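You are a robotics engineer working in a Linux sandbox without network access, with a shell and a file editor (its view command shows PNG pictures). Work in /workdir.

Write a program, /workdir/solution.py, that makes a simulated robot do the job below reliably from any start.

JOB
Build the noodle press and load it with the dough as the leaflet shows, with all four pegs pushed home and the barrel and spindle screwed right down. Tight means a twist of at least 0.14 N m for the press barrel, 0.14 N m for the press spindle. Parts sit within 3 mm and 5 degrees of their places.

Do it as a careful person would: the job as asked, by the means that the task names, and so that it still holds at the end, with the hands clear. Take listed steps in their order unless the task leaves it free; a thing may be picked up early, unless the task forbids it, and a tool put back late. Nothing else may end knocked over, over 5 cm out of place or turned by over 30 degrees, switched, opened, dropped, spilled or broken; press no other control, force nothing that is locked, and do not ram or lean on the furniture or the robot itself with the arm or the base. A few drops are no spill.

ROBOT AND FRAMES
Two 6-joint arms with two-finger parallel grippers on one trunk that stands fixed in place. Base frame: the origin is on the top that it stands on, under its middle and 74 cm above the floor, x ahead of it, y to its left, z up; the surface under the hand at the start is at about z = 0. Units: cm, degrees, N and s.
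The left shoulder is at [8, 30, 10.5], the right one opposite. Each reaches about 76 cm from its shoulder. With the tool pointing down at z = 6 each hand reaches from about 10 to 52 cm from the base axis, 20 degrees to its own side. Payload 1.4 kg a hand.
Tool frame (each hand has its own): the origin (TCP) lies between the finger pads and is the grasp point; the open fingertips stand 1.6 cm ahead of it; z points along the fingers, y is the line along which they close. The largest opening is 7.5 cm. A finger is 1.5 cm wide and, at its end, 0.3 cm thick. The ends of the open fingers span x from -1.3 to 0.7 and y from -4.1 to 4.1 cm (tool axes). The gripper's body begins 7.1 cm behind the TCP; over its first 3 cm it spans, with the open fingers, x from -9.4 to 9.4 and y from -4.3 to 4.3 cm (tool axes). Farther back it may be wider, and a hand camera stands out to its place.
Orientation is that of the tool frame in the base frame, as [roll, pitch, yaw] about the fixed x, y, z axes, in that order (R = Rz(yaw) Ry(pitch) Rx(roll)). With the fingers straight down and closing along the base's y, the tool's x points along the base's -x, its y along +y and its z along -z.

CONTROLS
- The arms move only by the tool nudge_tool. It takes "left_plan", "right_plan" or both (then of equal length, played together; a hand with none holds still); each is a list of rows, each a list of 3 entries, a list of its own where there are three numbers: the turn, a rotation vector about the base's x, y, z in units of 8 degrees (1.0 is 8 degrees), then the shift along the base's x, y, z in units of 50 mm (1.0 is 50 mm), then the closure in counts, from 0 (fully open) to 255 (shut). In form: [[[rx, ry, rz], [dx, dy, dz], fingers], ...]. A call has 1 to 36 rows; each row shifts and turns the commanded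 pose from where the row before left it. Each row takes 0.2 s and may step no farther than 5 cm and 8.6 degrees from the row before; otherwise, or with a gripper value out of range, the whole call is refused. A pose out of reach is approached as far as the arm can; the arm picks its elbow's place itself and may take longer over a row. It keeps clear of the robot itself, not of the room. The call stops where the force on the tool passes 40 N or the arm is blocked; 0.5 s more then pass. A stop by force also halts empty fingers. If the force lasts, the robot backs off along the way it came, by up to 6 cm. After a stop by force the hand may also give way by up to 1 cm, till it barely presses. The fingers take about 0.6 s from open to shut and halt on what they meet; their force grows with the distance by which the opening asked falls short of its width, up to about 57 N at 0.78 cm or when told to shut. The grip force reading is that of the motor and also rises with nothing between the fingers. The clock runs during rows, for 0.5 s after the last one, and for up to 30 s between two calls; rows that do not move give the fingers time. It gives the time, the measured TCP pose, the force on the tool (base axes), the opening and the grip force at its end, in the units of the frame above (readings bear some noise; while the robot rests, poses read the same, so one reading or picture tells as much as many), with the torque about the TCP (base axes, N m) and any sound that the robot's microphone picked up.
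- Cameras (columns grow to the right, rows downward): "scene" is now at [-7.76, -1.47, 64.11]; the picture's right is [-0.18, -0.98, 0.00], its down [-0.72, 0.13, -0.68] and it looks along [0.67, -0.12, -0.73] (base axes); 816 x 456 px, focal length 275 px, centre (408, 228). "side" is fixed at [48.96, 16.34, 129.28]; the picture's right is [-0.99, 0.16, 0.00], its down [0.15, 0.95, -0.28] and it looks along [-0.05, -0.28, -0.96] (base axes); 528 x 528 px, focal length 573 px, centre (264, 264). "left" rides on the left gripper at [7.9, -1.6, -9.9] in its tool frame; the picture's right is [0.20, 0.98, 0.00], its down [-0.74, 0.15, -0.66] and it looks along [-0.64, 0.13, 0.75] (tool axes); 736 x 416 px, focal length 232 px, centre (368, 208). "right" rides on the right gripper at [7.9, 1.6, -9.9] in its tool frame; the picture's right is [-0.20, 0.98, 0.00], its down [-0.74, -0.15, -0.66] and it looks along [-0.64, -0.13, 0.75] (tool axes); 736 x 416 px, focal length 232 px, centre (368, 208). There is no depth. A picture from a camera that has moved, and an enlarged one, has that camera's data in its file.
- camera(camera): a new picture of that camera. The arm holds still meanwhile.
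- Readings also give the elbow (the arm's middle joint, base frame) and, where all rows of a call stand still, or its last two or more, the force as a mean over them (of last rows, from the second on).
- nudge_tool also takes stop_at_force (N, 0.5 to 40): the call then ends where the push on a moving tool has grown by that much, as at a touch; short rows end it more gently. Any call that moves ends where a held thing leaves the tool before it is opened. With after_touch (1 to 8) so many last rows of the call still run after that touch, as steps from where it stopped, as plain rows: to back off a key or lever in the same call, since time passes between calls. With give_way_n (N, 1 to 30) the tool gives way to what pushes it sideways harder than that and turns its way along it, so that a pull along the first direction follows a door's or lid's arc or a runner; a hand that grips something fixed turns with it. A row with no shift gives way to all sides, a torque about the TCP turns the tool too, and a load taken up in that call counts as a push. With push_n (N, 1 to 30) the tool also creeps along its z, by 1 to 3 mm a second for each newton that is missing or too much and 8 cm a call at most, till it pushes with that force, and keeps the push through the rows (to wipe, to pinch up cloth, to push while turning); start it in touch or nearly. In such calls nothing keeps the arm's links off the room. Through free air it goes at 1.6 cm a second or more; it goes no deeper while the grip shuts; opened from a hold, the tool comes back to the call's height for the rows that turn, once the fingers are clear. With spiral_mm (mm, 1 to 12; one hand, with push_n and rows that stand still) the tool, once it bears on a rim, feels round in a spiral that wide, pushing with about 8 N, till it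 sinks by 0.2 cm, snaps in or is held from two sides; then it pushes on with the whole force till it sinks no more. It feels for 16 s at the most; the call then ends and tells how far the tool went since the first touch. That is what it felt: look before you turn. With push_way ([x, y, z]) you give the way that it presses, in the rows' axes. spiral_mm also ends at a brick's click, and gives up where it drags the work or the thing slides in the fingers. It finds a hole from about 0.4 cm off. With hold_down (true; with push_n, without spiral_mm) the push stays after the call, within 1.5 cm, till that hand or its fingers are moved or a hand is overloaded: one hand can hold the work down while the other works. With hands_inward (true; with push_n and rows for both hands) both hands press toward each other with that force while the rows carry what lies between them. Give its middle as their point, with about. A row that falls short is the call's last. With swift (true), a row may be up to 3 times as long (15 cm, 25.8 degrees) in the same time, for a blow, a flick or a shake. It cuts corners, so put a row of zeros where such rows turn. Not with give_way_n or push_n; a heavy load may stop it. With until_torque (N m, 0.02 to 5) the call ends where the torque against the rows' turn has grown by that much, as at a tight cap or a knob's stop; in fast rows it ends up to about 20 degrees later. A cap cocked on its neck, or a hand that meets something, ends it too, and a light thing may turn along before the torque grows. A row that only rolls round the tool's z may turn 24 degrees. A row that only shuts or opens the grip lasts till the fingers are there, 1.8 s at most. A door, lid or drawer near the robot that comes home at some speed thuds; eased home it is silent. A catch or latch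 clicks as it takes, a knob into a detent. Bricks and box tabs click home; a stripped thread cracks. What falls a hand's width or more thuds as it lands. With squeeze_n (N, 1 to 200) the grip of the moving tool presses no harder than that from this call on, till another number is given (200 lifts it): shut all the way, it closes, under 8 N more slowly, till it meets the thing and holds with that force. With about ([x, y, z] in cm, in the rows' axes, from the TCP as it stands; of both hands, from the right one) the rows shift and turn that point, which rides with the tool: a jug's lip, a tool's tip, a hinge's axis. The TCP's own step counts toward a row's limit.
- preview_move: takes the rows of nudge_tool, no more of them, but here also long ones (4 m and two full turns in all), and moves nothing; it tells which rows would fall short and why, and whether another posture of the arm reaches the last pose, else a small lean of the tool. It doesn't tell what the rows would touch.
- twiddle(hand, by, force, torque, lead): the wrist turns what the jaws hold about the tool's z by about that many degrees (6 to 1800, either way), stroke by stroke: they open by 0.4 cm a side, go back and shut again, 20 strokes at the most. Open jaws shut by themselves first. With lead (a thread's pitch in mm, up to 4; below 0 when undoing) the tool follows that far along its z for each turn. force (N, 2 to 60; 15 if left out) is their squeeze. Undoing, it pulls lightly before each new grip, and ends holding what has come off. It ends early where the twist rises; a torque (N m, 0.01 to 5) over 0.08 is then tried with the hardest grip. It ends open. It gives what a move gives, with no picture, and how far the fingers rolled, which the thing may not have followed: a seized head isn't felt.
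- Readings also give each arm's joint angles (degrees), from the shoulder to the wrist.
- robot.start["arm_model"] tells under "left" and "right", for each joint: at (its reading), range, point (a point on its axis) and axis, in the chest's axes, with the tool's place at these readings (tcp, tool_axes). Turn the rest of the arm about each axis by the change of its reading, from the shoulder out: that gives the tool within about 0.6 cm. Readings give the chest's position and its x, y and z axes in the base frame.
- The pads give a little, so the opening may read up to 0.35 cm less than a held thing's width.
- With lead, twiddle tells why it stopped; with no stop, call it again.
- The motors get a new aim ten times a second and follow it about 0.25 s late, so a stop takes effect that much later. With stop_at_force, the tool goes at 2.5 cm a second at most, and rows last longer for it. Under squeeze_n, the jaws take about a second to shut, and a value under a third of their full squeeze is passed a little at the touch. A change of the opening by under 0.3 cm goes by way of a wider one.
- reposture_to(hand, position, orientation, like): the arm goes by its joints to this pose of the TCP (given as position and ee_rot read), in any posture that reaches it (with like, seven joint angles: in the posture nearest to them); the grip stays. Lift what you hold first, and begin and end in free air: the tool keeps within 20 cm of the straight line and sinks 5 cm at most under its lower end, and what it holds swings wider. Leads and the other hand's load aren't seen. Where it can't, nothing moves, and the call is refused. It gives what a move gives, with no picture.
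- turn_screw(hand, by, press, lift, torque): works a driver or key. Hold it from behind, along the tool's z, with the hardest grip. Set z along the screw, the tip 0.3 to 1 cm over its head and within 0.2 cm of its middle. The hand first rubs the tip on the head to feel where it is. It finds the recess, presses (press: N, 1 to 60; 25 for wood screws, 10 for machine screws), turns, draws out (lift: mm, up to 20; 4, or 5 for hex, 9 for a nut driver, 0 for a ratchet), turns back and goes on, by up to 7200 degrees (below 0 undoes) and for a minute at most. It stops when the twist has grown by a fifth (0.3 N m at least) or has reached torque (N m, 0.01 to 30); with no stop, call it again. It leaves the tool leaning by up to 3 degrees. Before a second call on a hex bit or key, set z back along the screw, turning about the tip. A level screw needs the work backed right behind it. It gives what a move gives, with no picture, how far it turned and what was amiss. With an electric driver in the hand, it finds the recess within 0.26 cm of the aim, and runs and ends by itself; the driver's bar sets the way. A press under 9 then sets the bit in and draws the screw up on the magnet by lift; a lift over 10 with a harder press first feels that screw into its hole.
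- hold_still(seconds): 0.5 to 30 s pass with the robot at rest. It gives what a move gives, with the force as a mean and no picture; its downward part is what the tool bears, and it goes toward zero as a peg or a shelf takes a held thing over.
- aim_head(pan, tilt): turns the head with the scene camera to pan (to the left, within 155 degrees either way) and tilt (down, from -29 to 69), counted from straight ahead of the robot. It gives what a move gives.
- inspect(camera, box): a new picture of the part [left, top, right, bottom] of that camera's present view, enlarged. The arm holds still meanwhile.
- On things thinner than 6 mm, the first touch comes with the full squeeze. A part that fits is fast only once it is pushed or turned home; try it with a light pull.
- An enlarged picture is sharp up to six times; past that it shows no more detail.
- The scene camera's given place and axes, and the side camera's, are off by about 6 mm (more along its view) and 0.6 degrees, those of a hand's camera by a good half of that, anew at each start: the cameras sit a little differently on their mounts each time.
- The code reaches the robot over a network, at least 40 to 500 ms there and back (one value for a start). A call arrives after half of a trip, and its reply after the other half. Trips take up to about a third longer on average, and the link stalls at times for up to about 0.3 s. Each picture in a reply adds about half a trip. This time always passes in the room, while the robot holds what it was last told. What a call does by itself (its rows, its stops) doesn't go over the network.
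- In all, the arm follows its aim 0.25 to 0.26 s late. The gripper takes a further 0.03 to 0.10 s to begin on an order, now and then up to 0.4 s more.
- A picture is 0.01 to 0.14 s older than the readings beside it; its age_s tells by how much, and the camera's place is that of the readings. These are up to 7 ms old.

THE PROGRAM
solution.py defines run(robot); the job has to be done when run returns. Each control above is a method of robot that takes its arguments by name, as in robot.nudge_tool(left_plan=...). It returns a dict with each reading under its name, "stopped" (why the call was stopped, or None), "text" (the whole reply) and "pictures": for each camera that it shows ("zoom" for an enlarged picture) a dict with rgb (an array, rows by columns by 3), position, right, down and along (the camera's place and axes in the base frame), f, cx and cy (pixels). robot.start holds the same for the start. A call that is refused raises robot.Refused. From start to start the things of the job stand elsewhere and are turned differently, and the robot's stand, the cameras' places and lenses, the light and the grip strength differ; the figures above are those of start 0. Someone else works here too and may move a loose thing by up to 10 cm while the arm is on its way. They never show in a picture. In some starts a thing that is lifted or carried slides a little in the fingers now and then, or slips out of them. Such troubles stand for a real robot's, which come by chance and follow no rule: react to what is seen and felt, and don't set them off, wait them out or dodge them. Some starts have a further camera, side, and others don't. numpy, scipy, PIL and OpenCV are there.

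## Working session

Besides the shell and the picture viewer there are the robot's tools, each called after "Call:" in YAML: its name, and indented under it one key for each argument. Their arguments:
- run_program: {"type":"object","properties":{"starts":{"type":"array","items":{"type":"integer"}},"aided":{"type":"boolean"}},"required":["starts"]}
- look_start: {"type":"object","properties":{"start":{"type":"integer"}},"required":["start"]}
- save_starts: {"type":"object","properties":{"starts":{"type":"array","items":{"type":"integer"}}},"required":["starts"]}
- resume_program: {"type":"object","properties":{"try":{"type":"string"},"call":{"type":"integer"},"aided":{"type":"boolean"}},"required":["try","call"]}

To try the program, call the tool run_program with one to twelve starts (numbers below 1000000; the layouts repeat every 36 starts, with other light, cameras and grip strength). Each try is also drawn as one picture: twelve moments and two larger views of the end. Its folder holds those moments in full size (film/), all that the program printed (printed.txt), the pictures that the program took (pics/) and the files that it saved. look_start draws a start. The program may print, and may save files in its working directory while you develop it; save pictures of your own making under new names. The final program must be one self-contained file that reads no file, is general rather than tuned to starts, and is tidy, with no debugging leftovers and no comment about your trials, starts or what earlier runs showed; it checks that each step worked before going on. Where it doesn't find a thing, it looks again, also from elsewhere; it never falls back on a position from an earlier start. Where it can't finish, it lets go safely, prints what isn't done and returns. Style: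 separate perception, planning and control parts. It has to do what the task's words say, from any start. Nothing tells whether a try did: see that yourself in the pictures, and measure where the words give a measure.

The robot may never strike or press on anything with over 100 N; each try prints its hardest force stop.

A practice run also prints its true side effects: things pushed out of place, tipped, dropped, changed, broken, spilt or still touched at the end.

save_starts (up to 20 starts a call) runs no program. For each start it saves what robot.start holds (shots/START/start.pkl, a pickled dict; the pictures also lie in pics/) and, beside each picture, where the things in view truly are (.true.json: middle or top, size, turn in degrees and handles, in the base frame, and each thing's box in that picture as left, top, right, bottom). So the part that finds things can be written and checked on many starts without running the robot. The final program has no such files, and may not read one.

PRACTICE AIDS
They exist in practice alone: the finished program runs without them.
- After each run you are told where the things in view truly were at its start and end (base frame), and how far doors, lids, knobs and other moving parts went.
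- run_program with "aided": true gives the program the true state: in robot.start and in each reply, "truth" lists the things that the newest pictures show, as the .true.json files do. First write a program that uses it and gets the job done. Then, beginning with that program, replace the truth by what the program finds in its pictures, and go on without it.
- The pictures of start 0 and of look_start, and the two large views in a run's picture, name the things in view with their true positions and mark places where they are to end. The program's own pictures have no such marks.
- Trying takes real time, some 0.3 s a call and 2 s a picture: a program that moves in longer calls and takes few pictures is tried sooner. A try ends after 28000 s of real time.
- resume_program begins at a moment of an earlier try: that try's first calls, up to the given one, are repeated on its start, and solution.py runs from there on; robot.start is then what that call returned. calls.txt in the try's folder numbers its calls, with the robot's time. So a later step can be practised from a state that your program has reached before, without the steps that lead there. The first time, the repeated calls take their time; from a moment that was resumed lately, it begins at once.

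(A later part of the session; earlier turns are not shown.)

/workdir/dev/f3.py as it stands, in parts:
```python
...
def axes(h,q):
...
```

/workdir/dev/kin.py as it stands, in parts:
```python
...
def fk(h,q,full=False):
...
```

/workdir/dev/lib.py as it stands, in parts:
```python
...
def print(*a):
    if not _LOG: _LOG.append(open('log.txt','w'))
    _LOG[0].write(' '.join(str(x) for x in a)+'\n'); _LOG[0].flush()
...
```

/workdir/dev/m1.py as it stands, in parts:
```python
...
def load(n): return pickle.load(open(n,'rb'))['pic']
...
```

Call:
run_program:
  starts: [0,1,2,3,4,7,9,11,13,17,19,21]
  aided: true

```text
start 0: the program ran to its end; ended at 51 s after 53 calls; force stops 0; side effects: none; picture: runs/009_start0/film.png
truly, at the start (base frame, cm): press base middle [55.2, -8.8, 1.6], turned 91.0 degrees; press post middle [48.8, 22.8, 13.3], turned -94.0 degrees; press post middle [48.2, 13.8, 13.3], turned -94.0 degrees; steel bowl middle [46.7, -42.0, 2.7], turned -90.0 degrees; press bed middle [39.0, 19.0, 1.8], turned -94.0 degrees; noodle die middle [47.9, -24.3, 0.8], turned 87.0 degrees; rice dough middle [33.8, -54.2, 1.9], turned 6.0 degrees; press plunger middle [24.0, -25.1, 2.4], turned -163.0 degrees; press beam middle [31.8, 18.9, 1.5], turned -92.0 degrees; press peg middle [28.2, -43.5, 1.4], turned 52.0 degrees; press peg middle [24.2, -50.4, 1.4], turned 31.0 degrees; press peg middle [14.5, -35.8, 0.9], turned 85.0 degrees; press peg middle [12.8, -56.0, 0.9], turned 31.0 degrees; press barrel middle [37.9, -44.9, 3.6], turned -89.0 degrees; press spindle middle [47.7, -65.7, 3.9], turned -16.0 degrees; frame tray middle [37.5, 19.1, 1.4], turned -94.0 degrees
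truly, at the end (base frame, cm): press base middle [55.2, -8.8, 1.6], turned 91.0 degrees; press post middle [48.8, 22.8, 13.3], turned -94.0 degrees; press post middle [48.2, 13.8, 13.3], turned -94.0 degrees; steel bowl middle [46.7, -42.0, 2.7], turned -90.0 degrees; press bed middle [39.0, 19.0, 1.8], turned -94.0 degrees; noodle die middle [47.9, -24.3, 0.8], turned 87.0 degrees; rice dough middle [33.8, -54.2, 1.9], turned 6.0 degrees; press plunger middle [24.0, -25.1, 2.4], turned -163.0 degrees; press beam middle [31.8, 18.9, 1.5], turned -92.0 degrees; press peg middle [28.2, -43.5, 1.4], turned 52.0 degrees; press peg middle [24.2, -50.4, 1.4], turned 31.0 degrees; press peg middle [14.5, -35.8, 0.9], turned 85.0 degrees; press peg middle [12.8, -56.0, 0.9], turned 31.0 degrees; press barrel middle [37.9, -44.9, 3.6], turned -89.0 degrees; press spindle middle [47.7, -65.7, 3.9], turned -16.0 degrees; frame tray middle [37.5, 19.1, 1.4], turned -94.0 degrees

start 1: the program ran to its end; ended at 19 s after 16 calls; force stops 0; side effects: none; picture: runs/009_start1/film.png
truly, at the start (base frame, cm): press base middle [17.2, 13.3, 1.6], turned 174.0 degrees; press post middle [53.9, 57.1, 13.3], turned -88.0 degrees; press post middle [54.2, 48.1, 13.3], turned -88.0 degrees; steel bowl middle [52.0, 23.6, 2.2], turned 31.0 degrees; press bed middle [44.6, 52.3, 1.8], turned -88.0 degrees; noodle die middle [46.7, -37.9, 0.8], turned -79.0 degrees; rice dough middle [32.9, -24.2, 1.9], turned 102.0 degrees; press plunger middle [47.0, -11.1, 2.9], turned -157.0 degrees; press beam middle [31.9, 51.5, 1.5], turned -78.0 degrees; press peg middle [28.7, -17.8, 1.4], turned -90.0 degrees; press peg middle [28.7, -23.7, 1.4], turned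 90.0 degrees; press peg middle [12.3, -10.3, 0.9], turned -156.0 degrees; press peg middle [10.2, -16.3, 0.9], turned 82.0 degrees; press barrel middle [37.3, -16.2, 3.6], turned -178.0 degrees; press spindle middle [44.7, -25.9, 4.4], turned -94.0 degrees; fittings tray middle [37.2, -17.5, 1.6], turned -90.0 degrees
truly, at the end (base frame, cm): press base middle [17.2, 13.3, 1.6], turned 174.0 degrees; press post middle [53.9, 57.1, 13.3], turned -88.0 degrees; press post middle [54.2, 48.1, 13.3], turned -88.0 degrees; steel bowl middle [52.0, 23.6, 2.2], turned 31.0 degrees; press bed middle [44.6, 52.3, 1.8], turned -88.0 degrees; noodle die middle [46.7, -37.9, 0.8], turned -79.0 degrees; rice dough middle [32.9, -24.2, 1.9], turned 102.0 degrees; press plunger middle [47.0, -11.1, 2.9], turned -157.0 degrees; press beam middle [31.9, 51.5, 1.5], turned -78.0 degrees; press peg middle [28.7, -17.8, 1.4], turned -90.0 degrees; press peg middle [28.7, -23.7, 1.4], turned 90.0 degrees; press peg middle [12.3, -10.3, 0.9], turned -156.0 degrees; press peg middle [10.2, -16.3, 0.9], turned 82.0 degrees; press barrel middle [37.3, -16.2, 3.6], turned -178.0 degrees; press spindle middle [44.7, -25.9, 4.4], turned -94.0 degrees; frame tray middle [43.1, 52.3, 1.4], turned -88.0 degrees

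start 2: the program ran to its end; ended at 13 s after 16 calls; force stops 0; side effects: none; picture: runs/009_start2/film.png
truly, at the start (base frame, cm): press base middle [38.5, -13.6, 1.6], turned -93.0 degrees; press post middle [48.6, 24.2, 13.3], turned -91.0 degrees; press post middle [48.5, 15.2, 13.3], turned -91.0 degrees; steel bowl middle [47.7, -39.9, 2.7], turned 93.0 degrees; press bed middle [53.5, -3.7, 1.3], turned -111.0 degrees; noodle die middle [24.7, -18.6, 0.8], turned 81.0 degrees; rice dough middle [35.7, -56.0, 1.9], turned -90.0 degrees; press plunger middle [20.1, -27.3, 2.4], turned -151.0 degrees; press beam middle [33.6, 19.1, 1.5], turned -46.0 degrees; press peg middle [28.7, -47.8, 1.4], turned -90.0 degrees; press peg middle [32.0, -67.1, 0.9], turned 41.0 degrees; press peg middle [18.3, -53.2, 0.9], turned 116.0 degrees; press peg middle [2.8, -50.1, 0.9], turned -172.0 degrees; press barrel middle [37.4, -49.9, 3.6], turned 71.0 degrees; press spindle middle [40.6, -66.2, 3.9], turned 36.0 degrees; frame tray middle [37.5, 19.8, 1.4], turned -91.0 degrees
truly, at the end (base frame, cm): press base middle [38.5, -13.6, 1.6], turned -93.0 degrees; press post middle [48.6, 24.2, 13.3], turned -91.0 degrees; press post middle [48.5, 15.2, 13.3], turned -91.0 degrees; steel bowl middle [47.7, -39.9, 2.7], turned 93.0 degrees; press bed middle [53.5, -3.7, 1.3], turned -111.0 degrees; noodle die middle [24.7, -18.6, 0.8], turned 81.0 degrees; rice dough middle [35.7, -56.0, 1.9], turned -90.0 degrees; press plunger middle [20.1, -27.3, 2.4], turned -151.0 degrees; press beam middle [33.6, 19.1, 1.5], turned -46.0 degrees; press peg middle [28.7, -47.8, 1.4], turned -90.0 degrees; press peg middle [32.0, -67.1, 0.9],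 turned 41.0 degrees; press peg middle [18.3, -53.2, 0.9], turned 116.0 degrees; press peg middle [2.8, -50.1, 0.9], turned -172.0 degrees; press barrel middle [37.4, -49.9, 3.6], turned 71.0 degrees; press spindle middle [40.6, -66.2, 3.9], turned 36.0 degrees; fittings tray middle [37.2, -47.5, 1.6], turned -90.0 degrees

start 3: the program ran to its end; ended at 17 s after 16 calls; force stops 0; side effects: none; picture: runs/009_start3/film.png
truly, at the start (base frame, cm): press base middle [41.2, 19.3, 1.6], turned -141.0 degrees; press post middle [46.7, 54.5, 13.3], turned -88.0 degrees; press post middle [47.1, 45.6, 13.3], turned -88.0 degrees; steel bowl middle [46.7, -12.0, 2.7], turned -90.0 degrees; press bed middle [31.7, 47.5, 1.8], turned 150.0 degrees; noodle die middle [48.4, -0.9, 0.8], turned -37.0 degrees; rice dough middle [32.8, -37.4, 1.4], turned -135.0 degrees; press plunger middle [28.7, -1.4, 2.4], turned 99.0 degrees; press beam middle [22.5, 15.4, 1.0], turned -90.0 degrees; press peg middle [28.7, -17.8, 1.4], turned -90.0 degrees; press peg middle [31.2, -26.9, 1.4], turned 146.0 degrees; press peg middle [12.6, -12.9, 0.9], turned 81.0 degrees; press peg middle [22.7, -35.1, 0.9], turned 39.0 degrees; press barrel middle [35.1, -15.3, 3.6], turned 37.0 degrees; press spindle middle [44.9, -26.7, 4.4], turned -26.0 degrees; fittings tray middle [37.2, -17.5, 1.6], turned -90.0 degrees
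truly, at the end (base frame, cm): press base middle [41.2, 19.3, 1.6], turned -141.0 degrees; press post middle [46.7, 54.5, 13.3], turned -88.0 degrees; press post middle [47.1, 45.6, 13.3], turned -88.0 degrees; steel bowl middle [46.7, -12.0, 2.7], turned -90.0 degrees; press bed middle [31.7, 47.5, 1.8], turned 150.0 degrees; noodle die middle [48.4, -0.9, 0.8], turned -37.0 degrees; rice dough middle [32.8, -37.4, 1.4], turned -135.0 degrees; press plunger middle [28.7, -1.4, 2.4], turned 99.0 degrees; press beam middle [22.5, 15.4, 1.0], turned -90.0 degrees; press peg middle [28.7, -17.8, 1.4], turned -90.0 degrees; press peg middle [31.2, -26.9, 1.4], turned 146.0 degrees; press peg middle [12.6, -12.9, 0.9], turned 81.0 degrees; press peg middle [22.7, -35.1, 0.9], turned 39.0 degrees; press barrel middle [35.1, -15.3, 3.6], turned 37.0 degrees; press spindle middle [44.9, -26.7, 4.4], turned -26.0 degrees; frame tray middle [35.9, 49.6, 1.4], turned -88.0 degrees

start 4: the program ran to its end; ended at 60 s after 53 calls; force stops 0; side effects: none; picture: runs/009_start4/film.png
truly, at the start (base frame, cm): press base middle [53.3, 17.3, 1.6], turned -162.0 degrees; press post middle [48.8, 48.6, 13.3], turned -92.0 degrees; press post middle [48.6, 39.6, 13.3], turned -92.0 degrees; steel bowl middle [24.0, 1.1, 2.2], turned -81.0 degrees; press bed middle [26.7, 20.9, 1.3], turned 180.0 degrees; noodle die middle [8.6, -7.6, 0.8], turned 124.0 degrees; rice dough middle [29.4, -43.2, 1.4], turned -40.0 degrees; press plunger middle [41.4, -40.4, 2.4], turned -23.0 degrees; press beam middle [25.3, 45.3, 1.5], turned 81.0 degrees; press peg middle [25.6, -22.6, 1.4], turned 88.0 degrees; press peg middle [25.1, -29.7, 1.4], turned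 -65.0 degrees; press peg middle [23.7, -16.9, 1.4], turned 31.0 degrees; press peg middle [5.2, -16.1, 0.9], turned -92.0 degrees; press barrel middle [30.7, -22.5, 3.6], turned -90.0 degrees; press spindle middle [41.7, -27.1, 4.4], turned -136.0 degrees; fittings tray middle [32.2, -22.5, 1.6], turned -90.0 degrees
truly, at the end (base frame, cm): press base middle [53.3, 17.3, 1.6], turned -162.0 degrees; press post middle [48.8, 48.6, 13.3], turned -92.0 degrees; press post middle [48.6, 39.6, 13.3], turned -92.0 degrees; steel bowl middle [24.0, 1.1, 2.2], turned -81.0 degrees; press bed middle [26.7, 20.9, 1.3], turned 180.0 degrees; noodle die middle [8.6, -7.6, 0.8], turned 124.0 degrees; rice dough middle [29.4, -43.2, 1.4], turned -40.0 degrees; press plunger middle [41.4, -40.4, 2.4], turned -23.0 degrees; press beam middle [25.3, 45.3, 1.5], turned 81.0 degrees; press peg middle [25.6, -22.6, 1.4], turned 88.0 degrees; press peg middle [25.1, -29.7, 1.4], turned -65.0 degrees; press peg middle [23.7, -16.9, 1.4], turned 31.0 degrees; press peg middle [5.2, -16.1, 0.9], turned -92.0 degrees; press barrel middle [30.7, -22.5, 3.6], turned -90.0 degrees; press spindle middle [41.7, -27.1, 4.4], turned -136.0 degrees; fittings tray middle [32.2, -22.5, 1.6], turned -90.0 degrees

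start 7: the program ran to its end; ended at 14 s after 19 calls; force stops 0; side effects: none; picture: runs/009_start7/film.png
truly, at the start (base frame, cm): press base middle [33.9, 15.8, 1.6], turned 89.0 degrees; press post middle [48.9, 63.2, 13.3], turned -85.0 degrees; press post middle [49.7, 54.2, 13.3], turned -85.0 degrees; steel bowl middle [41.7, -7.0, 2.7], turned -90.0 degrees; press bed middle [39.8, 58.0, 1.8], turned -85.0 degrees; noodle die middle [28.9, -27.5, 0.8], turned -33.0 degrees; rice dough middle [30.7, -21.0, 1.9], turned -90.0 degrees; press plunger middle [45.4, 16.7, 2.4], turned 103.0 degrees; press beam middle [32.3, 33.7, 1.0], turned -4.0 degrees; press peg middle [26.5, -4.3, 1.4], turned 33.0 degrees; press peg middle [23.7, -18.7, 1.4], turned 90.0 degrees; press peg middle [19.9, -7.2, 1.4], turned 171.0 degrees; press peg middle [18.1, -21.0, 1.4], turned 128.0 degrees; press barrel middle [37.3, -16.4, 3.6], turned 168.0 degrees; press spindle middle [41.7, -26.2, 3.9], turned 133.0 degrees; fittings tray middle [32.2, -12.5, 1.6], turned -90.0 degrees
truly, at the end (base frame, cm): press base middle [33.9, 15.8, 1.6], turned 89.0 degrees; press post middle [48.9, 63.2, 13.3], turned -85.0 degrees; press post middle [49.7, 54.2, 13.3], turned -85.0 degrees; steel bowl middle [41.7, -7.0, 2.7], turned -90.0 degrees; press bed middle [39.8, 58.0, 1.8], turned -85.0 degrees; noodle die middle [28.9, -27.5, 0.8], turned -33.0 degrees; rice dough middle [30.7, -21.0, 1.9], turned -90.0 degrees; press plunger middle [45.4, 16.7, 2.4], turned 103.0 degrees; press beam middle [32.3, 33.7, 1.0], turned -4.0 degrees; press peg middle [26.5, -4.3, 1.4], turned 33.0 degrees; press peg middle [23.7, -18.7, 1.4], turned 90.0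 degrees; press peg middle [19.9, -7.2, 1.4], turned 171.0 degrees; press peg middle [18.1, -21.0, 1.4], turned 128.0 degrees; press barrel middle [37.3, -16.4, 3.6], turned 168.0 degrees; press spindle middle [41.7, -26.2, 3.9], turned 133.0 degrees; blue napkin middle [37.2, -60.8, 1.5], its own corners [[34.3, -51.8, 2.6], [29.8, -67.7, 0.1], [44.2, -65.4, 0.1], [44.4, -51.1, 0.1]], 29% lying open

start 9: the program ran to its end; ended at 16 s after 16 calls; force stops 0; side effects: none; picture: runs/009_start9/film.png
truly, at the start (base frame, cm): press base middle [40.0, 15.5, 1.6], turned 43.0 degrees; press post middle [51.6, 47.4, 13.3], turned -105.0 degrees; press post middle [49.3, 38.7, 13.3], turned -105.0 degrees; steel bowl middle [48.0, -14.6, 2.7], turned -4.0 degrees; press bed middle [41.3, 45.6, 1.8], turned -105.0 degrees; noodle die middle [34.5, -31.6, 1.3], turned 176.0 degrees; rice dough middle [40.7, -33.2, 1.9], turned -52.0 degrees; press plunger middle [17.7, -32.2, 2.4], turned -143.0 degrees; press beam middle [32.6, 47.9, 1.5], turned -105.0 degrees; press peg middle [28.7, -22.8, 1.4], turned -90.0 degrees; press peg middle [28.7, -33.0, 1.4], turned -168.0 degrees; press peg middle [10.9, -13.6, 0.9], turned 23.0 degrees; press peg middle [22.8, -24.3, 1.4], turned -156.0 degrees; press barrel middle [35.7, -22.5, 3.6], turned -90.0 degrees; press spindle middle [43.8, -24.7, 4.4], turned 86.0 degrees; fittings tray middle [37.2, -22.5, 1.6], turned -90.0 degrees
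truly, at the end (base frame, cm): press base middle [40.0, 15.5, 1.6], turned 43.0 degrees; press post middle [51.6, 47.4, 13.3], turned -105.0 degrees; press post middle [49.3, 38.7, 13.3], turned -105.0 degrees; steel bowl middle [48.0, -14.6, 2.7], turned -4.0 degrees; press bed middle [41.3, 45.6, 1.8], turned -105.0 degrees; noodle die middle [34.5, -31.6, 1.3], turned 176.0 degrees; rice dough middle [40.7, -33.2, 1.9], turned -52.0 degrees; press plunger middle [17.7, -32.2, 2.4], turned -143.0 degrees; press beam middle [32.6, 47.9, 1.5], turned -105.0 degrees; press peg middle [28.7, -22.8, 1.4], turned -90.0 degrees; press peg middle [28.7, -33.0, 1.4], turned -168.0 degrees; press peg middle [10.9, -13.6, 0.9], turned 23.0 degrees; press peg middle [22.8, -24.3, 1.4], turned -156.0 degrees; press barrel middle [35.7, -22.5, 3.6], turned -90.0 degrees; press spindle middle [43.8, -24.7, 4.4], turned 86.0 degrees; frame tray middle [39.8, 45.9, 1.4], turned -105.0 degrees

start 11: the program ran to its end; ended at 16 s after 16 calls; force stops 0; side effects: none; picture: runs/009_start11/film.png
truly, at the start (base frame, cm): press base middle [33.2, 16.3, 1.6], turned -178.0 degrees; press post middle [46.4, 60.6, 13.3], turned -86.0 degrees; press post middle [47.0, 51.6, 13.3], turned -86.0 degrees; steel bowl middle [46.7, -7.0, 2.7], turned -90.0 degrees; press bed middle [30.6, 58.6, 1.8], turned 28.0 degrees; noodle die middle [12.9, -2.6, 0.8], turned -116.0 degrees; rice dough middle [38.3, -32.3, 1.4], turned -169.0 degrees; press plunger middle [30.3, -2.9, 2.9], turned 129.0 degrees; press beam middle [34.0, 31.7, 1.0], turned -4.0 degrees; press peg middle [28.7, -12.8, 1.4], turned -90.0 degrees; press peg middle [26.7, -20.9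, 1.4], turned 144.0 degrees; press peg middle [22.9, -10.9, 1.4], turned -136.0 degrees; press peg middle [9.1, -15.2, 0.9], turned -133.0 degrees; press barrel middle [34.3, -15.7, 3.6], turned 42.0 degrees; press spindle middle [44.3, -30.5, 3.9], turned 95.0 degrees; fittings tray middle [37.2, -12.5, 1.6], turned -90.0 degrees
truly, at the end (base frame, cm): press base middle [33.2, 16.3, 1.6], turned -178.0 degrees; press post middle [46.4, 60.6, 13.3], turned -86.0 degrees; press post middle [47.0, 51.6, 13.3], turned -86.0 degrees; steel bowl middle [46.7, -7.0, 2.7], turned -90.0 degrees; press bed middle [30.6, 58.6, 1.8], turned 28.0 degrees; noodle die middle [12.9, -2.6, 0.8], turned -116.0 degrees; rice dough middle [38.3, -32.3, 1.4], turned -169.0 degrees; press plunger middle [30.3, -2.9, 2.9], turned 129.0 degrees; press beam middle [34.0, 31.7, 1.0], turned -4.0 degrees; press peg middle [28.7, -12.8, 1.4], turned -90.0 degrees; press peg middle [26.7, -20.9, 1.4], turned 144.0 degrees; press peg middle [22.9, -10.9, 1.4], turned -136.0 degrees; press peg middle [9.1, -15.2, 0.9], turned -133.0 degrees; press barrel middle [34.3, -15.7, 3.6], turned 42.0 degrees; press spindle middle [44.3, -30.5, 3.9], turned 95.0 degrees; red napkin middle [23.2, -60.8, 1.7], its own corners [[16.4, -52.9, 0.1], [16.1, -68.2, 0.1], [29.9, -65.7, 0.1], [28.1, -51.9, 0.3]], 28% lying open

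start 13: the program ran to its end; ended at 11 s after 16 calls; force stops 0; side effects: none; picture: runs/009_start13/film.png
truly, at the start (base frame, cm): press base middle [35.8, -9.7, 1.6], turned 164.0 degrees; press post middle [47.5, 25.6, 13.3], turned -91.0 degrees; press post middle [47.4, 16.6, 13.3], turned -91.0 degrees; steel bowl middle [27.1, -27.3, 2.2], turned -56.0 degrees; press bed middle [38.0, 21.2, 1.8], turned -91.0 degrees; noodle die middle [45.5, -23.5, 0.8], turned 179.0 degrees; rice dough middle [34.2, -65.4, 1.4], turned 11.0 degrees; press plunger middle [44.2, -30.7, 2.4], turned 179.0 degrees; press beam middle [29.0, 21.3, 1.5], turned -91.0 degrees; press peg middle [29.7, -51.3, 1.4], turned 34.0 degrees; press peg middle [29.9, -58.1, 1.4], turned 145.0 degrees; press peg middle [10.1, -44.9, 0.9], turned -37.0 degrees; press peg middle [15.0, -63.8, 0.9], turned 121.0 degrees; press barrel middle [35.7, -47.5, 3.6], turned -90.0 degrees; press spindle middle [48.6, -66.9, 3.9], turned 114.0 degrees; frame tray middle [36.5, 21.2, 1.4], turned -91.0 degrees
truly, at the end (base frame, cm): press base middle [35.8, -9.7, 1.6], turned 164.0 degrees; press post middle [47.5, 25.6, 13.3], turned -91.0 degrees; press post middle [47.4, 16.6, 13.3], turned -91.0 degrees; steel bowl middle [27.1, -27.3, 2.2], turned -56.0 degrees; press bed middle [38.0, 21.2, 1.8], turned -91.0 degrees; noodle die middle [45.5, -23.5, 0.8], turned 179.0 degrees; rice dough middle [34.2, -65.4, 1.4], turned 11.0 degrees; press plunger middle [44.2, -30.7, 2.4], turned 179.0 degrees; press beam middle [29.0, 21.3, 1.5], turned -91.0 degrees; press peg middle [29.7, -51.3, 1.4], turned 34.0 degrees; press peg middle [29.9, -58.1, 1.4],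 turned 145.0 degrees; press peg middle [10.1, -44.9, 0.9], turned -37.0 degrees; press peg middle [15.0, -63.8, 0.9], turned 121.0 degrees; press barrel middle [35.7, -47.5, 3.6], turned -90.0 degrees; press spindle middle [48.6, -66.9, 3.9], turned 114.0 degrees; fittings tray middle [37.2, -47.5, 1.6], turned -90.0 degrees

start 17: the program ran to its end; ended at 49 s after 53 calls; force stops 0; side effects: none; picture: runs/009_start17/film.png
truly, at the start (base frame, cm): press base middle [58.5, -12.7, 1.6], turned 15.0 degrees; press post middle [48.6, 27.6, 13.3], turned -72.0 degrees; press post middle [51.4, 19.0, 13.3], turned -72.0 degrees; steel bowl middle [22.7, -9.1, 2.2], turned -145.0 degrees; press bed middle [41.0, 20.4, 1.8], turned -72.0 degrees; noodle die middle [43.5, -43.2, 1.3], turned 116.0 degrees; rice dough middle [34.2, -58.2, 1.9], turned 151.0 degrees; press plunger middle [51.0, -50.9, 2.9], turned -85.0 degrees; press beam middle [32.4, 17.6, 1.5], turned -72.0 degrees; press peg middle [28.7, -47.8, 1.4], turned -90.0 degrees; press peg middle [39.5, -68.3, 0.9], turned 73.0 degrees; press peg middle [23.7, -47.8, 1.4], turned -90.0 degrees; press peg middle [14.5, -58.2, 0.9], turned -4.0 degrees; press barrel middle [34.0, -46.3, 3.6], turned -156.0 degrees; press spindle middle [43.4, -59.2, 2.1], turned 176.0 degrees; frame tray middle [39.6, 19.9, 1.4], turned -72.0 degrees
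truly, at the end (base frame, cm): press base middle [58.5, -12.7, 1.6], turned 15.0 degrees; press post middle [48.6, 27.6, 13.3], turned -72.0 degrees; press post middle [51.4, 19.0, 13.3], turned -72.0 degrees; steel bowl middle [22.7, -9.1, 2.2], turned -145.0 degrees; press bed middle [41.0, 20.4, 1.8], turned -72.0 degrees; noodle die middle [43.5, -43.2, 1.3], turned 116.0 degrees; rice dough middle [34.2, -58.2, 1.9], turned 151.0 degrees; press plunger middle [51.0, -50.9, 2.9], turned -85.0 degrees; press beam middle [32.4, 17.6, 1.5], turned -72.0 degrees; press peg middle [28.7, -47.8, 1.4], turned -90.0 degrees; press peg middle [39.5, -68.3, 0.9], turned 73.0 degrees; press peg middle [23.7, -47.8, 1.4], turned -90.0 degrees; press peg middle [14.5, -58.2, 0.9], turned -4.0 degrees; press barrel middle [34.0, -46.3, 3.6], turned -156.0 degrees; press spindle middle [43.4, -59.2, 2.1], turned 176.0 degrees; frame tray middle [39.6, 19.9, 1.4], turned -72.0 degrees

start 19: the program ran to its end; ended at 67 s after 56 calls; force stops 0; side effects: none; picture: runs/009_start19/film.png
truly, at the start (base frame, cm): press base middle [47.9, 13.3, 1.6], turned -17.0 degrees; press post middle [46.3, 43.1, 13.3], turned -101.0 degrees; press post middle [44.7, 34.3, 13.3], turned -101.0 degrees; steel bowl middle [43.7, -5.0, 2.2], turned 173.0 degrees; press bed middle [19.7, -1.6, 1.3], turned -27.0 degrees; noodle die middle [32.0, -17.7, 1.3], turned 103.0 degrees; rice dough middle [35.7, -36.0, 1.9], turned -90.0 degrees; press plunger middle [40.0, -47.5, 2.4], turned 88.0 degrees; press beam middle [27.3, 42.1, 1.5], turned -101.0 degrees; press peg middle [28.7, -27.8, 1.4], turned -90.0 degrees; press peg middle [29.7, -38.4, 1.4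], turned -156.0 degrees; press peg middle [4.8, -16.4, 0.9], turned 57.0 degrees; press peg middle [32.8, -44.8, 0.9], turned -105.0 degrees; press barrel middle [33.8, -26.8, 3.6], turned 162.0 degrees; press spindle middle [42.7, -37.9, 4.4], turned -156.0 degrees; fittings tray middle [37.2, -27.5, 1.6], turned -90.0 degrees
truly, at the end (base frame, cm): press base middle [47.9, 13.3, 1.6], turned -17.0 degrees; press post middle [46.3, 43.1, 13.3], turned -101.0 degrees; press post middle [44.7, 34.3, 13.3], turned -101.0 degrees; steel bowl middle [43.7, -5.0, 2.2], turned 173.0 degrees; press bed middle [19.7, -1.6, 1.3], turned -27.0 degrees; noodle die middle [32.0, -17.7, 1.3], turned 103.0 degrees; rice dough middle [35.7, -36.0, 1.9], turned -90.0 degrees; press plunger middle [40.0, -47.5, 2.4], turned 88.0 degrees; press beam middle [27.3, 42.1, 1.5], turned -101.0 degrees; press peg middle [28.7, -27.8, 1.4], turned -90.0 degrees; press peg middle [29.7, -38.4, 1.4], turned -156.0 degrees; press peg middle [4.8, -16.4, 0.9], turned 57.0 degrees; press peg middle [32.8, -44.8, 0.9], turned -105.0 degrees; press barrel middle [33.8, -26.8, 3.6], turned 162.0 degrees; press spindle middle [42.7, -37.9, 4.4], turned -156.0 degrees; fittings tray middle [37.2, -27.5, 1.6], turned -90.0 degrees

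start 21: the program ran to its end; ended at 12 s after 19 calls; force stops 0; side effects: none; picture: runs/009_start21/film.png
truly, at the start (base frame, cm): press base middle [23.1, 11.9, 1.6], turned 81.0 degrees; press post middle [46.3, 49.8, 13.3], turned -95.0 degrees; press post middle [45.5, 40.8, 13.3], turned -95.0 degrees; steel bowl middle [48.8, 18.8, 2.2], turned -138.0 degrees; press bed middle [36.5, 46.2, 1.8], turned -95.0 degrees; noodle die middle [27.0, -35.5, 0.8], turned 134.0 degrees; rice dough middle [37.4, -24.3, 1.9], turned 16.0 degrees; press plunger middle [34.8, 11.2, 2.4], turned 168.0 degrees; press beam middle [27.5, 47.0, 1.5], turned -95.0 degrees; press peg middle [28.4, -6.9, 1.4], turned 42.0 degrees; press peg middle [30.5, -25.2, 1.4], turned -87.0 degrees; press peg middle [23.9, -20.9, 1.4], turned 130.0 degrees; press peg middle [17.1, -15.1, 0.9], turned -90.0 degrees; press barrel middle [42.7, -16.7, 3.6], turned -165.0 degrees; press spindle middle [45.5, -31.4, 3.9], turned 3.0 degrees; frame tray middle [35.0, 46.3, 1.4], turned -95.0 degrees
truly, at the end (base frame, cm): press base middle [23.1, 11.9, 1.6], turned 81.0 degrees; press post middle [46.3, 49.8, 13.3], turned -95.0 degrees; press post middle [45.5, 40.8, 13.3], turned -95.0 degrees; steel bowl middle [48.8, 18.8, 2.2], turned -138.0 degrees; press bed middle [36.5, 46.2, 1.8], turned -95.0 degrees; noodle die middle [27.0, -35.5, 0.8], turned 134.0 degrees; rice dough middle [37.4, -24.3, 1.9], turned 16.0 degrees; press plunger middle [34.8, 11.2, 2.4], turned 168.0 degrees; press beam middle [27.5, 47.0, 1.5], turned -95.0 degrees; press peg middle [28.4, -6.9, 1.4], turned 42.0 degrees; press peg middle [30.5, -25.2, 1.4], turned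 -87.0 degrees; press peg middle [23.9, -20.9, 1.4], turned 130.0 degrees; press peg middle [17.1, -15.1, 0.9], turned -90.0 degrees; press barrel middle [42.7, -16.7, 3.6], turned -165.0 degrees; press spindle middle [45.5, -31.4, 3.9], turned 3.0 degrees; frame tray middle [35.0, 46.3, 1.4], turned -95.0 degrees
```

```bash
cd /workdir; head -3 runs/009_start0/log.txt; python - <<'EOF'
import pickle,numpy as np,sys
exec(open('dev/f3.py').read().split('for key,rows')[0])
np.set_printoptions(precision=2,suppress=True,linewidth=200)
for st in (0,4,17,19):
    o=pickle.load(open('runs/009_start%d/fric.pkl'%st,'rb'))
    X=[];Y=[]
    for i,(tag,qc,q,F,M,t) in enumerate(o):
        A,P,p,R=axes('right',q); tau=np.array([A[j]@(np.cross(p-P[j],F)/100+M) for j in range(6)])
        if st==0 and (i<4 or i%2==1 or i>30): print(tag,qc-o[0][1],q-o[0][2],qc-q,tau)
        X.append(qc-q);Y.append(tau)
    X=np.array(X);Y=np.array(Y)
    print(st,'small +',X[11],'-',X[25],'big',(X[-2]-X[-1])/2,'bias',(X[-2]+X[-1])/2,'K Nm/rad',np.array([np.polyfit(X[:,j],Y[:,j],1)[0]/RAD for j in range(6)]))
EOF
```

```text
can read True /workdir/runs/009_start0 2
[]
go [0. 0. 0. 0. 0. 0.] [0. 0. 0. 0. 0. 0.] [ 0.27  0.16  0.51 -0.68  0.23  0.13] [-0.29 -0.15 -0.38 -0.2   0.17 -0.08]
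hold [0. 0. 0. 0. 0. 0.] [ 0.04 -0.02  0.52 -0.42 -0.08 -0.02] [ 0.24  0.18 -0.01 -0.26  0.31  0.15] [ 0.08  0.35 -0.08 -0.33 -0.07  0.04]
hold [0. 0. 0. 0. 0. 0.] [ 0.04 -0.02  0.52 -0.42 -0.08 -0.02] [ 0.24  0.18 -0.01 -0.26  0.31  0.15] [-0.18 -0.05 -0.19 -0.11  0.1  -0.03]
hold [0. 0. 0. 0. 0. 0.] [ 0.04 -0.02  0.52 -0.42 -0.08 -0.02] [ 0.24  0.18 -0.01 -0.26  0.31  0.15] [ 0.02  0.13  0.03 -0.07  0.    0.01]
0.25 [0.5 0.5 0.5 0.5 0.5 0.5] [ 0.82  0.42  1.04 -0.48  0.87  0.63] [-0.04  0.24 -0.03  0.3  -0.14  0.  ] [ 0.02 -0.46 -0.64 -0.24  0.01  0.01]
0.25 [1. 1. 1. 1. 1. 1.] [ 1.02  0.97  1.47 -0.09  0.82  0.9 ] [0.25 0.19 0.05 0.41 0.41 0.23] [-0.07 -0.29 -0.78 -0.46  0.07  0.  ]
0.25 [1.5 1.5 1.5 1.5 1.5 1.5] [1.58 1.51 1.93 0.66 1.36 1.4 ] [0.19 0.14 0.08 0.16 0.38 0.23] [ 0.17  0.14  0.52  0.33 -0.13  0.01]
0.25 [2. 2. 2. 2. 2. 2.] [2.19 1.94 2.43 1.1  2.18 2.07] [0.08 0.22 0.08 0.23 0.05 0.06] [-0.28 -0.24 -0.2   0.02  0.15 -0.05]
-0.25 [1.5 1.5 1.5 1.5 1.5 1.5] [1.77 1.71 2.21 0.76 1.78 1.73] [ 0.   -0.05 -0.19  0.06 -0.05 -0.1 ] [ 0.15 -0.12 -0.59 -0.39 -0.09  0.07]
-0.25 [1. 1. 1. 1. 1. 1.] [1.38 1.37 1.8  0.61 1.39 1.3 ] [-0.11 -0.21 -0.28 -0.28 -0.15 -0.17] [ 0.18 -0.05 -0.45 -0.33 -0.06  0.01]
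-0.25 [0.5 0.5 0.5 0.5 0.5 0.5] [0.98 1.19 1.   0.24 1.   1.05] [-0.21 -0.53  0.01 -0.42 -0.27 -0.42] [ 0.08  0.25  0.66  0.37 -0.1  -0.01]
-0.25 [ 0. -0. -0.  0.  0. -0.] [ 0.55  0.37  0.76 -0.57  0.48  0.37] [-0.27 -0.21 -0.25 -0.11 -0.25 -0.24] [-0.03  0.18  0.42  0.24  0.01 -0.02]
-0.25 [-0.5 -0.5 -0.5 -0.5 -0.5 -0.5] [-0.14  0.05  0.25 -1.09 -0.21 -0.35] [-0.09 -0.4  -0.24 -0.09 -0.05 -0.02] [-0.1   0.19  0.22  0.07  0.07 -0.06]
-0.25 [-1. -1. -1. -1. -1. -1.] [-0.46 -0.56 -0.15 -1.45 -0.48 -0.5 ] [-0.27 -0.28 -0.34 -0.23 -0.29 -0.37] [ 0.07 -0.05  0.09  0.09 -0.02  0.  ]
-0.25 [-1.5 -1.5 -1.5 -1.5 -1.5 -1.5] [-1.08 -1.12 -0.68 -2.1  -1.11 -1.09] [-0.15 -0.22 -0.31 -0.08 -0.16 -0.28] [ 0.24  0.03 -0.12 -0.13 -0.14  0.11]
0.25 [-1. -1. -1. -1. -1. -1.] [-0.77 -1.08 -0.2  -2.23 -1.   -1.02] [ 0.04  0.24 -0.29  0.55  0.23  0.15] [ 0.03  0.19  0.31  0.14 -0.07  0.03]
0.25 [-0.5 -0.5 -0.5 -0.5 -0.5 -0.5] [-0.35 -0.49 -0.09 -1.53 -0.39 -0.49] [0.13 0.14 0.11 0.36 0.12 0.12] [-0.05 -0.06  0.16  0.16  0.01  0.03]
0.25 [ 0. -0. -0.  0.  0. -0.] [ 0.21  0.02  0.58 -1.03  0.29  0.1 ] [ 0.06  0.14 -0.06  0.35 -0.06  0.03] [-0.02 -0.18 -0.36 -0.21  0.04 -0.02]
3 [3. 3. 3. 3. 3. 3.] [3.09 2.92 3.48 1.78 2.89 2.79] [0.18 0.24 0.03 0.54 0.34 0.34] [ 0.02 -0.19  0.03  0.15 -0.02 -0.  ]
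-3 [ 0. -0. -0.  0.  0. -0.] [ 0.42  0.62  0.6  -0.4   0.3   0.11] [-0.14 -0.46 -0.09 -0.28 -0.07  0.01] [-0.03  0.21  0.53  0.3  -0.01 -0.01]
3 [3. 3. 3. 3. 3. 3.] [3.2  2.82 3.3  2.15 2.99 3.16] [ 0.07  0.33  0.21  0.17  0.24 -0.03] [-0.13 -0.37 -0.72 -0.37  0.1   0.01]
-3 [ 0. -0. -0.  0.  0. -0.] [ 0.44  0.44  0.87 -0.52  0.21  0.36] [-0.17 -0.28 -0.35 -0.16  0.02 -0.23] [ 0.14  0.27  0.98  0.61 -0.1   0.03]
0 small + [0.08 0.22 0.08 0.23 0.05 0.06] - [-0.15 -0.22 -0.31 -0.08 -0.16 -0.28] big [0.12 0.31 0.28 0.17 0.11 0.1 ] bias [-0.05  0.03 -0.07  0.01  0.13 -0.13] K Nm/rad [-17.97 -24.17 -32.99  -1.55   9.16  -4.38]
4 small + [-0.1   0.13 -0.    0.47  0.17  0.26] - [-0.06 -0.34 -0.17 -0.31 -0.12 -0.3 ] big [ 0.01  0.2   0.26  0.25 -0.02  0.11] bias [ 0.    0.09 -0.07 -0.07  0.1   0.03] K Nm/rad [ -8.76 -24.   -65.92  -5.66   6.04  -2.08]
17 small + [0.09 0.26 0.08 0.13 0.13 0.38] - [-0.15 -0.15 -0.02 -0.29 -0.33 -0.23] big [ 0.32  0.45 -0.    0.57  0.35  0.43] bias [ 0.15  0.35 -0.6   0.27  0.17  0.06] K Nm/rad [ -6.72 -16.65 -26.11   0.07   6.43  -1.67]
19 small + [ 0.33  0.26 -0.36  0.77  0.09  0.22] - [-0.34  0.   -0.28 -0.44 -0.4  -0.38] big [0.28 0.42 0.02 0.38 0.33 0.36] bias [-0.05 -0.19  0.02  0.09 -0.11 -0.09] K Nm/rad [ -9.61 -10.16 -24.08 -10.04   6.64  -2.1 ]
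```

```bash
cd /workdir; python - <<'EOF'
import pickle,numpy as np,sys
exec(open('dev/f3.py').read().split('for key,rows')[0])
np.set_printoptions(precision=2,suppress=True,linewidth=200)
for st in (0,17):
    o=pickle.load(open('runs/009_start%d/fric.pkl'%st,'rb'))
    for i,(tag,qc,q,F,M,t) in enumerate(o):
        p,R=kin.fk('right',q); pc,Rc=kin.fk('right',qc)
        if i>2 and (i<22 or st==0): print(tag,p-pc,Rotation.from_matrix(R@Rc.T).as_rotvec()/RAD,qc-q,F,round(t,1))
EOF
sed -n 20,24p runs/009_start0/calls.txt
```

```text
hold [-0.   -0.13  0.02] [-0.07  0.2   0.06] [ 0.24  0.18 -0.01 -0.26  0.31  0.15] [0.1, 0.5, -0.4] 21.4
0.25 [0.06 0.   0.14] [0.28 0.03 0.26] [0.28 0.23 0.06 0.08 0.42 0.38] [0.5, 0.0, 0.8] 22.3
0.25 [0.05 0.08 0.16] [ 0.44 -0.28 -0.03] [-0.04  0.24 -0.03  0.3  -0.14  0.  ] [0.1, 0.2, 1.6] 23.2
0.25 [0.17 0.04 0.17] [ 0.53 -0.14 -0.04] [ 0.39  0.28 -0.04  0.4   0.24  0.27] [-0.3, 0.4, 0.0] 24.0
0.25 [0.08 0.14 0.17] [0.62 0.02 0.16] [0.25 0.19 0.05 0.41 0.41 0.23] [1.0, 1.3, 1.2] 25.0
0.25 [0.08 0.12 0.17] [ 0.6  -0.19  0.31] [ 0.17  0.33 -0.1   0.54  0.28  0.41] [0.5, 0.6, 0.1] 25.9
0.25 [0.03 0.08 0.12] [0.36 0.09 0.19] [0.19 0.14 0.08 0.16 0.38 0.23] [-1.1, -1.0, -0.7] 26.7
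0.25 [0.07 0.06 0.11] [ 0.45 -0.    0.27] [ 0.26  0.29 -0.1   0.38  0.4   0.4 ] [0.6, -0.3, 0.3] 27.6
0.25 [0.06 0.1  0.18] [ 0.49 -0.14 -0.  ] [0.08 0.22 0.08 0.23 0.05 0.06] [0.8, -0.7, 0.9] 28.4
-0.25 [ 0.01 -0.07 -0.14] [-0.17 -0.02 -0.18] [-0.02 -0.06 -0.22  0.07 -0.17 -0.14] [-0.2, 0.1, -0.3] 29.3
-0.25 [-0.01 -0.05 -0.13] [-0.14  0.05 -0.11] [ 0.   -0.05 -0.19  0.06 -0.05 -0.1 ] [0.2, 1.7, 0.7] 30.4
-0.25 [-0.07 -0.12 -0.31] [-0.55  0.28 -0.31] [-0.08 -0.33 -0.22 -0.2  -0.14 -0.4 ] [-0.2, 0.1, -0.9] 31.2
-0.25 [-0.09 -0.19 -0.31] [-0.69  0.2  -0.11] [-0.11 -0.21 -0.28 -0.28 -0.15 -0.17] [0.1, 1.5, 0.4] 32.1
-0.25 [-0.13 -0.21 -0.41] [-0.78  0.19 -0.16] [-0.21 -0.21 -0.48 -0.19 -0.28 -0.27] [-0.6, 0.4, -0.9] 33.0
-0.25 [-0.09 -0.08 -0.31] [-0.75  0.28 -0.27] [-0.21 -0.53  0.01 -0.42 -0.27 -0.42] [-0.8, -1.1, -1.1] 33.9
-0.25 [-0.09 -0.1  -0.25] [-0.41  0.24  0.04] [-0.06 -0.13 -0.27 -0.09  0.06 -0.07] [0.0, 0.9, 0.8] 35.0
-0.25 [-0.12 -0.07 -0.27] [-0.49  0.11 -0.06] [-0.27 -0.21 -0.25 -0.11 -0.25 -0.24] [-0.3, -0.7, -0.7] 35.8
-0.25 [-0.08 -0.06 -0.25] [-0.47  0.33 -0.3 ] [-0.11 -0.36 -0.02 -0.31 -0.13 -0.43] [-1.5, 0.2, -1.6] 36.7
-0.25 [-0.07 -0.07 -0.37] [-0.68  0.23  0.04] [-0.09 -0.4  -0.24 -0.09 -0.05 -0.02] [0.4, -0.1, -0.6] 37.6
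-0.25 [-0.06 -0.08 -0.26] [-0.48  0.23 -0.09] [-0.07 -0.23 -0.18 -0.17 -0.07 -0.16] [-0.2, 1.1, 0.6] 38.5
-0.25 [-0.14 -0.12 -0.39] [-0.69  0.27 -0.18] [-0.27 -0.28 -0.34 -0.23 -0.29 -0.37] [-0.5, -0.4, 0.0] 39.4
-0.25 [-0.03 -0.05 -0.19] [-0.31  0.28 -0.07] [ 0.05 -0.2  -0.09 -0.14  0.1  -0.11] [-0.4, 1.9, 1.0] 40.5
-0.25 [-0.09 -0.07 -0.33] [-0.47  0.25 -0.16] [-0.15 -0.22 -0.31 -0.08 -0.16 -0.28] [-0.6, 0.9, 0.0] 41.4
0.25 [-0.    0.08 -0.  ] [ 0.23  0.07 -0.  ] [ 0.03 -0.01 -0.07  0.24  0.14 -0.08] [-0.2, -0.4, 0.7] 42.2
0.25 [-0.    0.09  0.04] [ 0.46 -0.09  0.22] [ 0.04  0.24 -0.29  0.55  0.23  0.15] [-0.2, -0.2, -0.7] 43.2
0.25 [0.09 0.17 0.2 ] [ 0.68 -0.24  0.24] [ 0.13  0.23 -0.05  0.63  0.25  0.29] [-0.4, -0.1, -0.1] 44.0
0.25 [0.09 0.13 0.2 ] [ 0.54 -0.18  0.03] [0.13 0.14 0.11 0.36 0.12 0.12] [-0.4, -0.8, 0.0] 44.9
0.25 [0.12 0.09 0.29] [ 0.64 -0.18  0.16] [0.28 0.31 0.16 0.3  0.32 0.33] [-1.1, -1.0, 0.3] 45.8
0.25 [0.08 0.07 0.1 ] [ 0.37 -0.21 -0.07] [ 0.06  0.14 -0.06  0.35 -0.06  0.03] [0.4, 0.4, 0.6] 46.6
3 [0.08 0.2  0.18] [ 0.7  -0.06  0.26] [0.18 0.24 0.03 0.54 0.34 0.34] [-0.5, -0.9, 0.6] 47.9
-3 [-0.09 -0.08 -0.33] [-0.8   0.24  0.12] [-0.14 -0.46 -0.09 -0.28 -0.07  0.01] [-0.4, -0.9, -0.9] 49.0
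3 [0.02 0.17 0.28] [ 0.76 -0.01  0.02] [ 0.07  0.33  0.21  0.17  0.24 -0.03] [1.0, 0.8, 1.3] 50.1
-3 [-0.16 -0.11 -0.39] [-0.63  0.39  0.01] [-0.17 -0.28 -0.35 -0.16  0.02 -0.23] [-1.7, -1.9, -1.4] 51.1
hold [ 0.07 -0.22  0.52] [0.23 0.2  0.16] [ 0.57  0.59  0.73 -1.03  0.64  0.45] [0.4, -0.1, -0.1] 21.2
0.25 [ 0.06 -0.13  0.42] [ 0.52 -0.02 -0.11] [ 0.32  0.65  0.32 -0.45  0.25  0.07] [0.3, -1.1, 0.5] 22.1
0.25 [ 0.11 -0.06  0.35] [ 0.44 -0.15  0.13] [ 0.33  0.51  0.23 -0.15  0.27  0.39] [0.0, 0.0, 0.4] 23.0
0.25 [ 0.06 -0.02  0.36] [ 0.48 -0.31  0.24] [ 0.13  0.57  0.15 -0.03  0.1   0.4 ] [-0.4, 0.5, 0.4] 23.8
0.25 [0.17 0.01 0.43] [ 0.68 -0.06  0.06] [ 0.5   0.49  0.38 -0.08  0.46  0.4 ] [0.3, -0.7, 0.9] 24.7
0.25 [ 0.08 -0.12  0.11] [0.15 0.09 0.29] [ 0.42  0.4  -0.09 -0.01  0.49  0.56] [-1.3, -1.3, -2.0] 25.5
0.25 [0.05 0.06 0.35] [ 0.75 -0.23 -0.05] [0.08 0.55 0.12 0.11 0.04 0.02] [0.5, 0.6, 0.2] 26.3
0.25 [0.16 0.01 0.25] [0.33 0.02 0.01] [ 0.44  0.19  0.34 -0.11  0.34  0.34] [-0.1, -0.5, -0.3] 27.2
0.25 [0.05 0.05 0.18] [ 0.3  -0.18  0.28] [0.09 0.26 0.08 0.13 0.13 0.38] [0.5, 1.6, -0.3] 28.0
-0.25 [ 0.03 -0.15 -0.05] [-0.17 -0.02  0.02] [ 0.13  0.18 -0.2  -0.07  0.01  0.18] [-0.6, 2.0, 0.8] 28.9
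-0.25 [-0.02 -0.27 -0.2 ] [-0.4   0.23 -0.07] [ 0.22  0.18 -0.41 -0.19  0.15  0.09] [0.2, -0.8, 0.3] 29.7
-0.25 [-0.13 -0.32 -0.31] [-0.67  0.17 -0.03] [-0.09  0.15 -0.57 -0.29 -0.12 -0.08] [0.0, 0.0, -0.7] 30.5
-0.25 [-0.12 -0.28 -0.2 ] [-0.51  0.23 -0.19] [-0.06  0.14 -0.33 -0.46 -0.1  -0.25] [0.1, 1.2, -0.3] 31.4
-0.25 [-0.21 -0.25 -0.34] [-0.84  0.13 -0.22] [-0.42 -0.12 -0.37 -0.5  -0.48 -0.47] [-0.3, -2.1, -0.1] 32.2
-0.25 [-0.1  -0.27 -0.25] [-0.55  0.05  0.03] [-0.1   0.19 -0.51 -0.21 -0.16  0.02] [-1.1, -1.3, -2.3] 33.1
-0.25 [-0.09 -0.24 -0.24] [-0.59  0.22 -0.18] [-0.06 -0.01 -0.26 -0.42 -0.14 -0.21] [-0.1, 1.2, -0.1] 33.9
-0.25 [-0.1  -0.27 -0.34] [-0.86  0.19 -0.35] [-0.17 -0.18 -0.28 -0.53 -0.4  -0.37] [-0.3, 0.0, -0.6] 34.8
-0.25 [-0.04 -0.31 -0.35] [-0.64  0.06 -0.05] [ 0.05  0.16 -0.65 -0.09 -0.14  0.11] [-0.9, -0.8, -1.0] 35.6
-0.25 [-0.06 -0.19 -0.2 ] [-0.37  0.1  -0.13] [-0.02  0.11 -0.35 -0.18 -0.12 -0.1 ] [-0.1, 0.6, 0.7] 36.6
20 20.3 s hold_still
21 21.4 s hold_still
22 22.3 s nudge_tool
23 23.2 s nudge_tool
24 24.0 s nudge_tool
```

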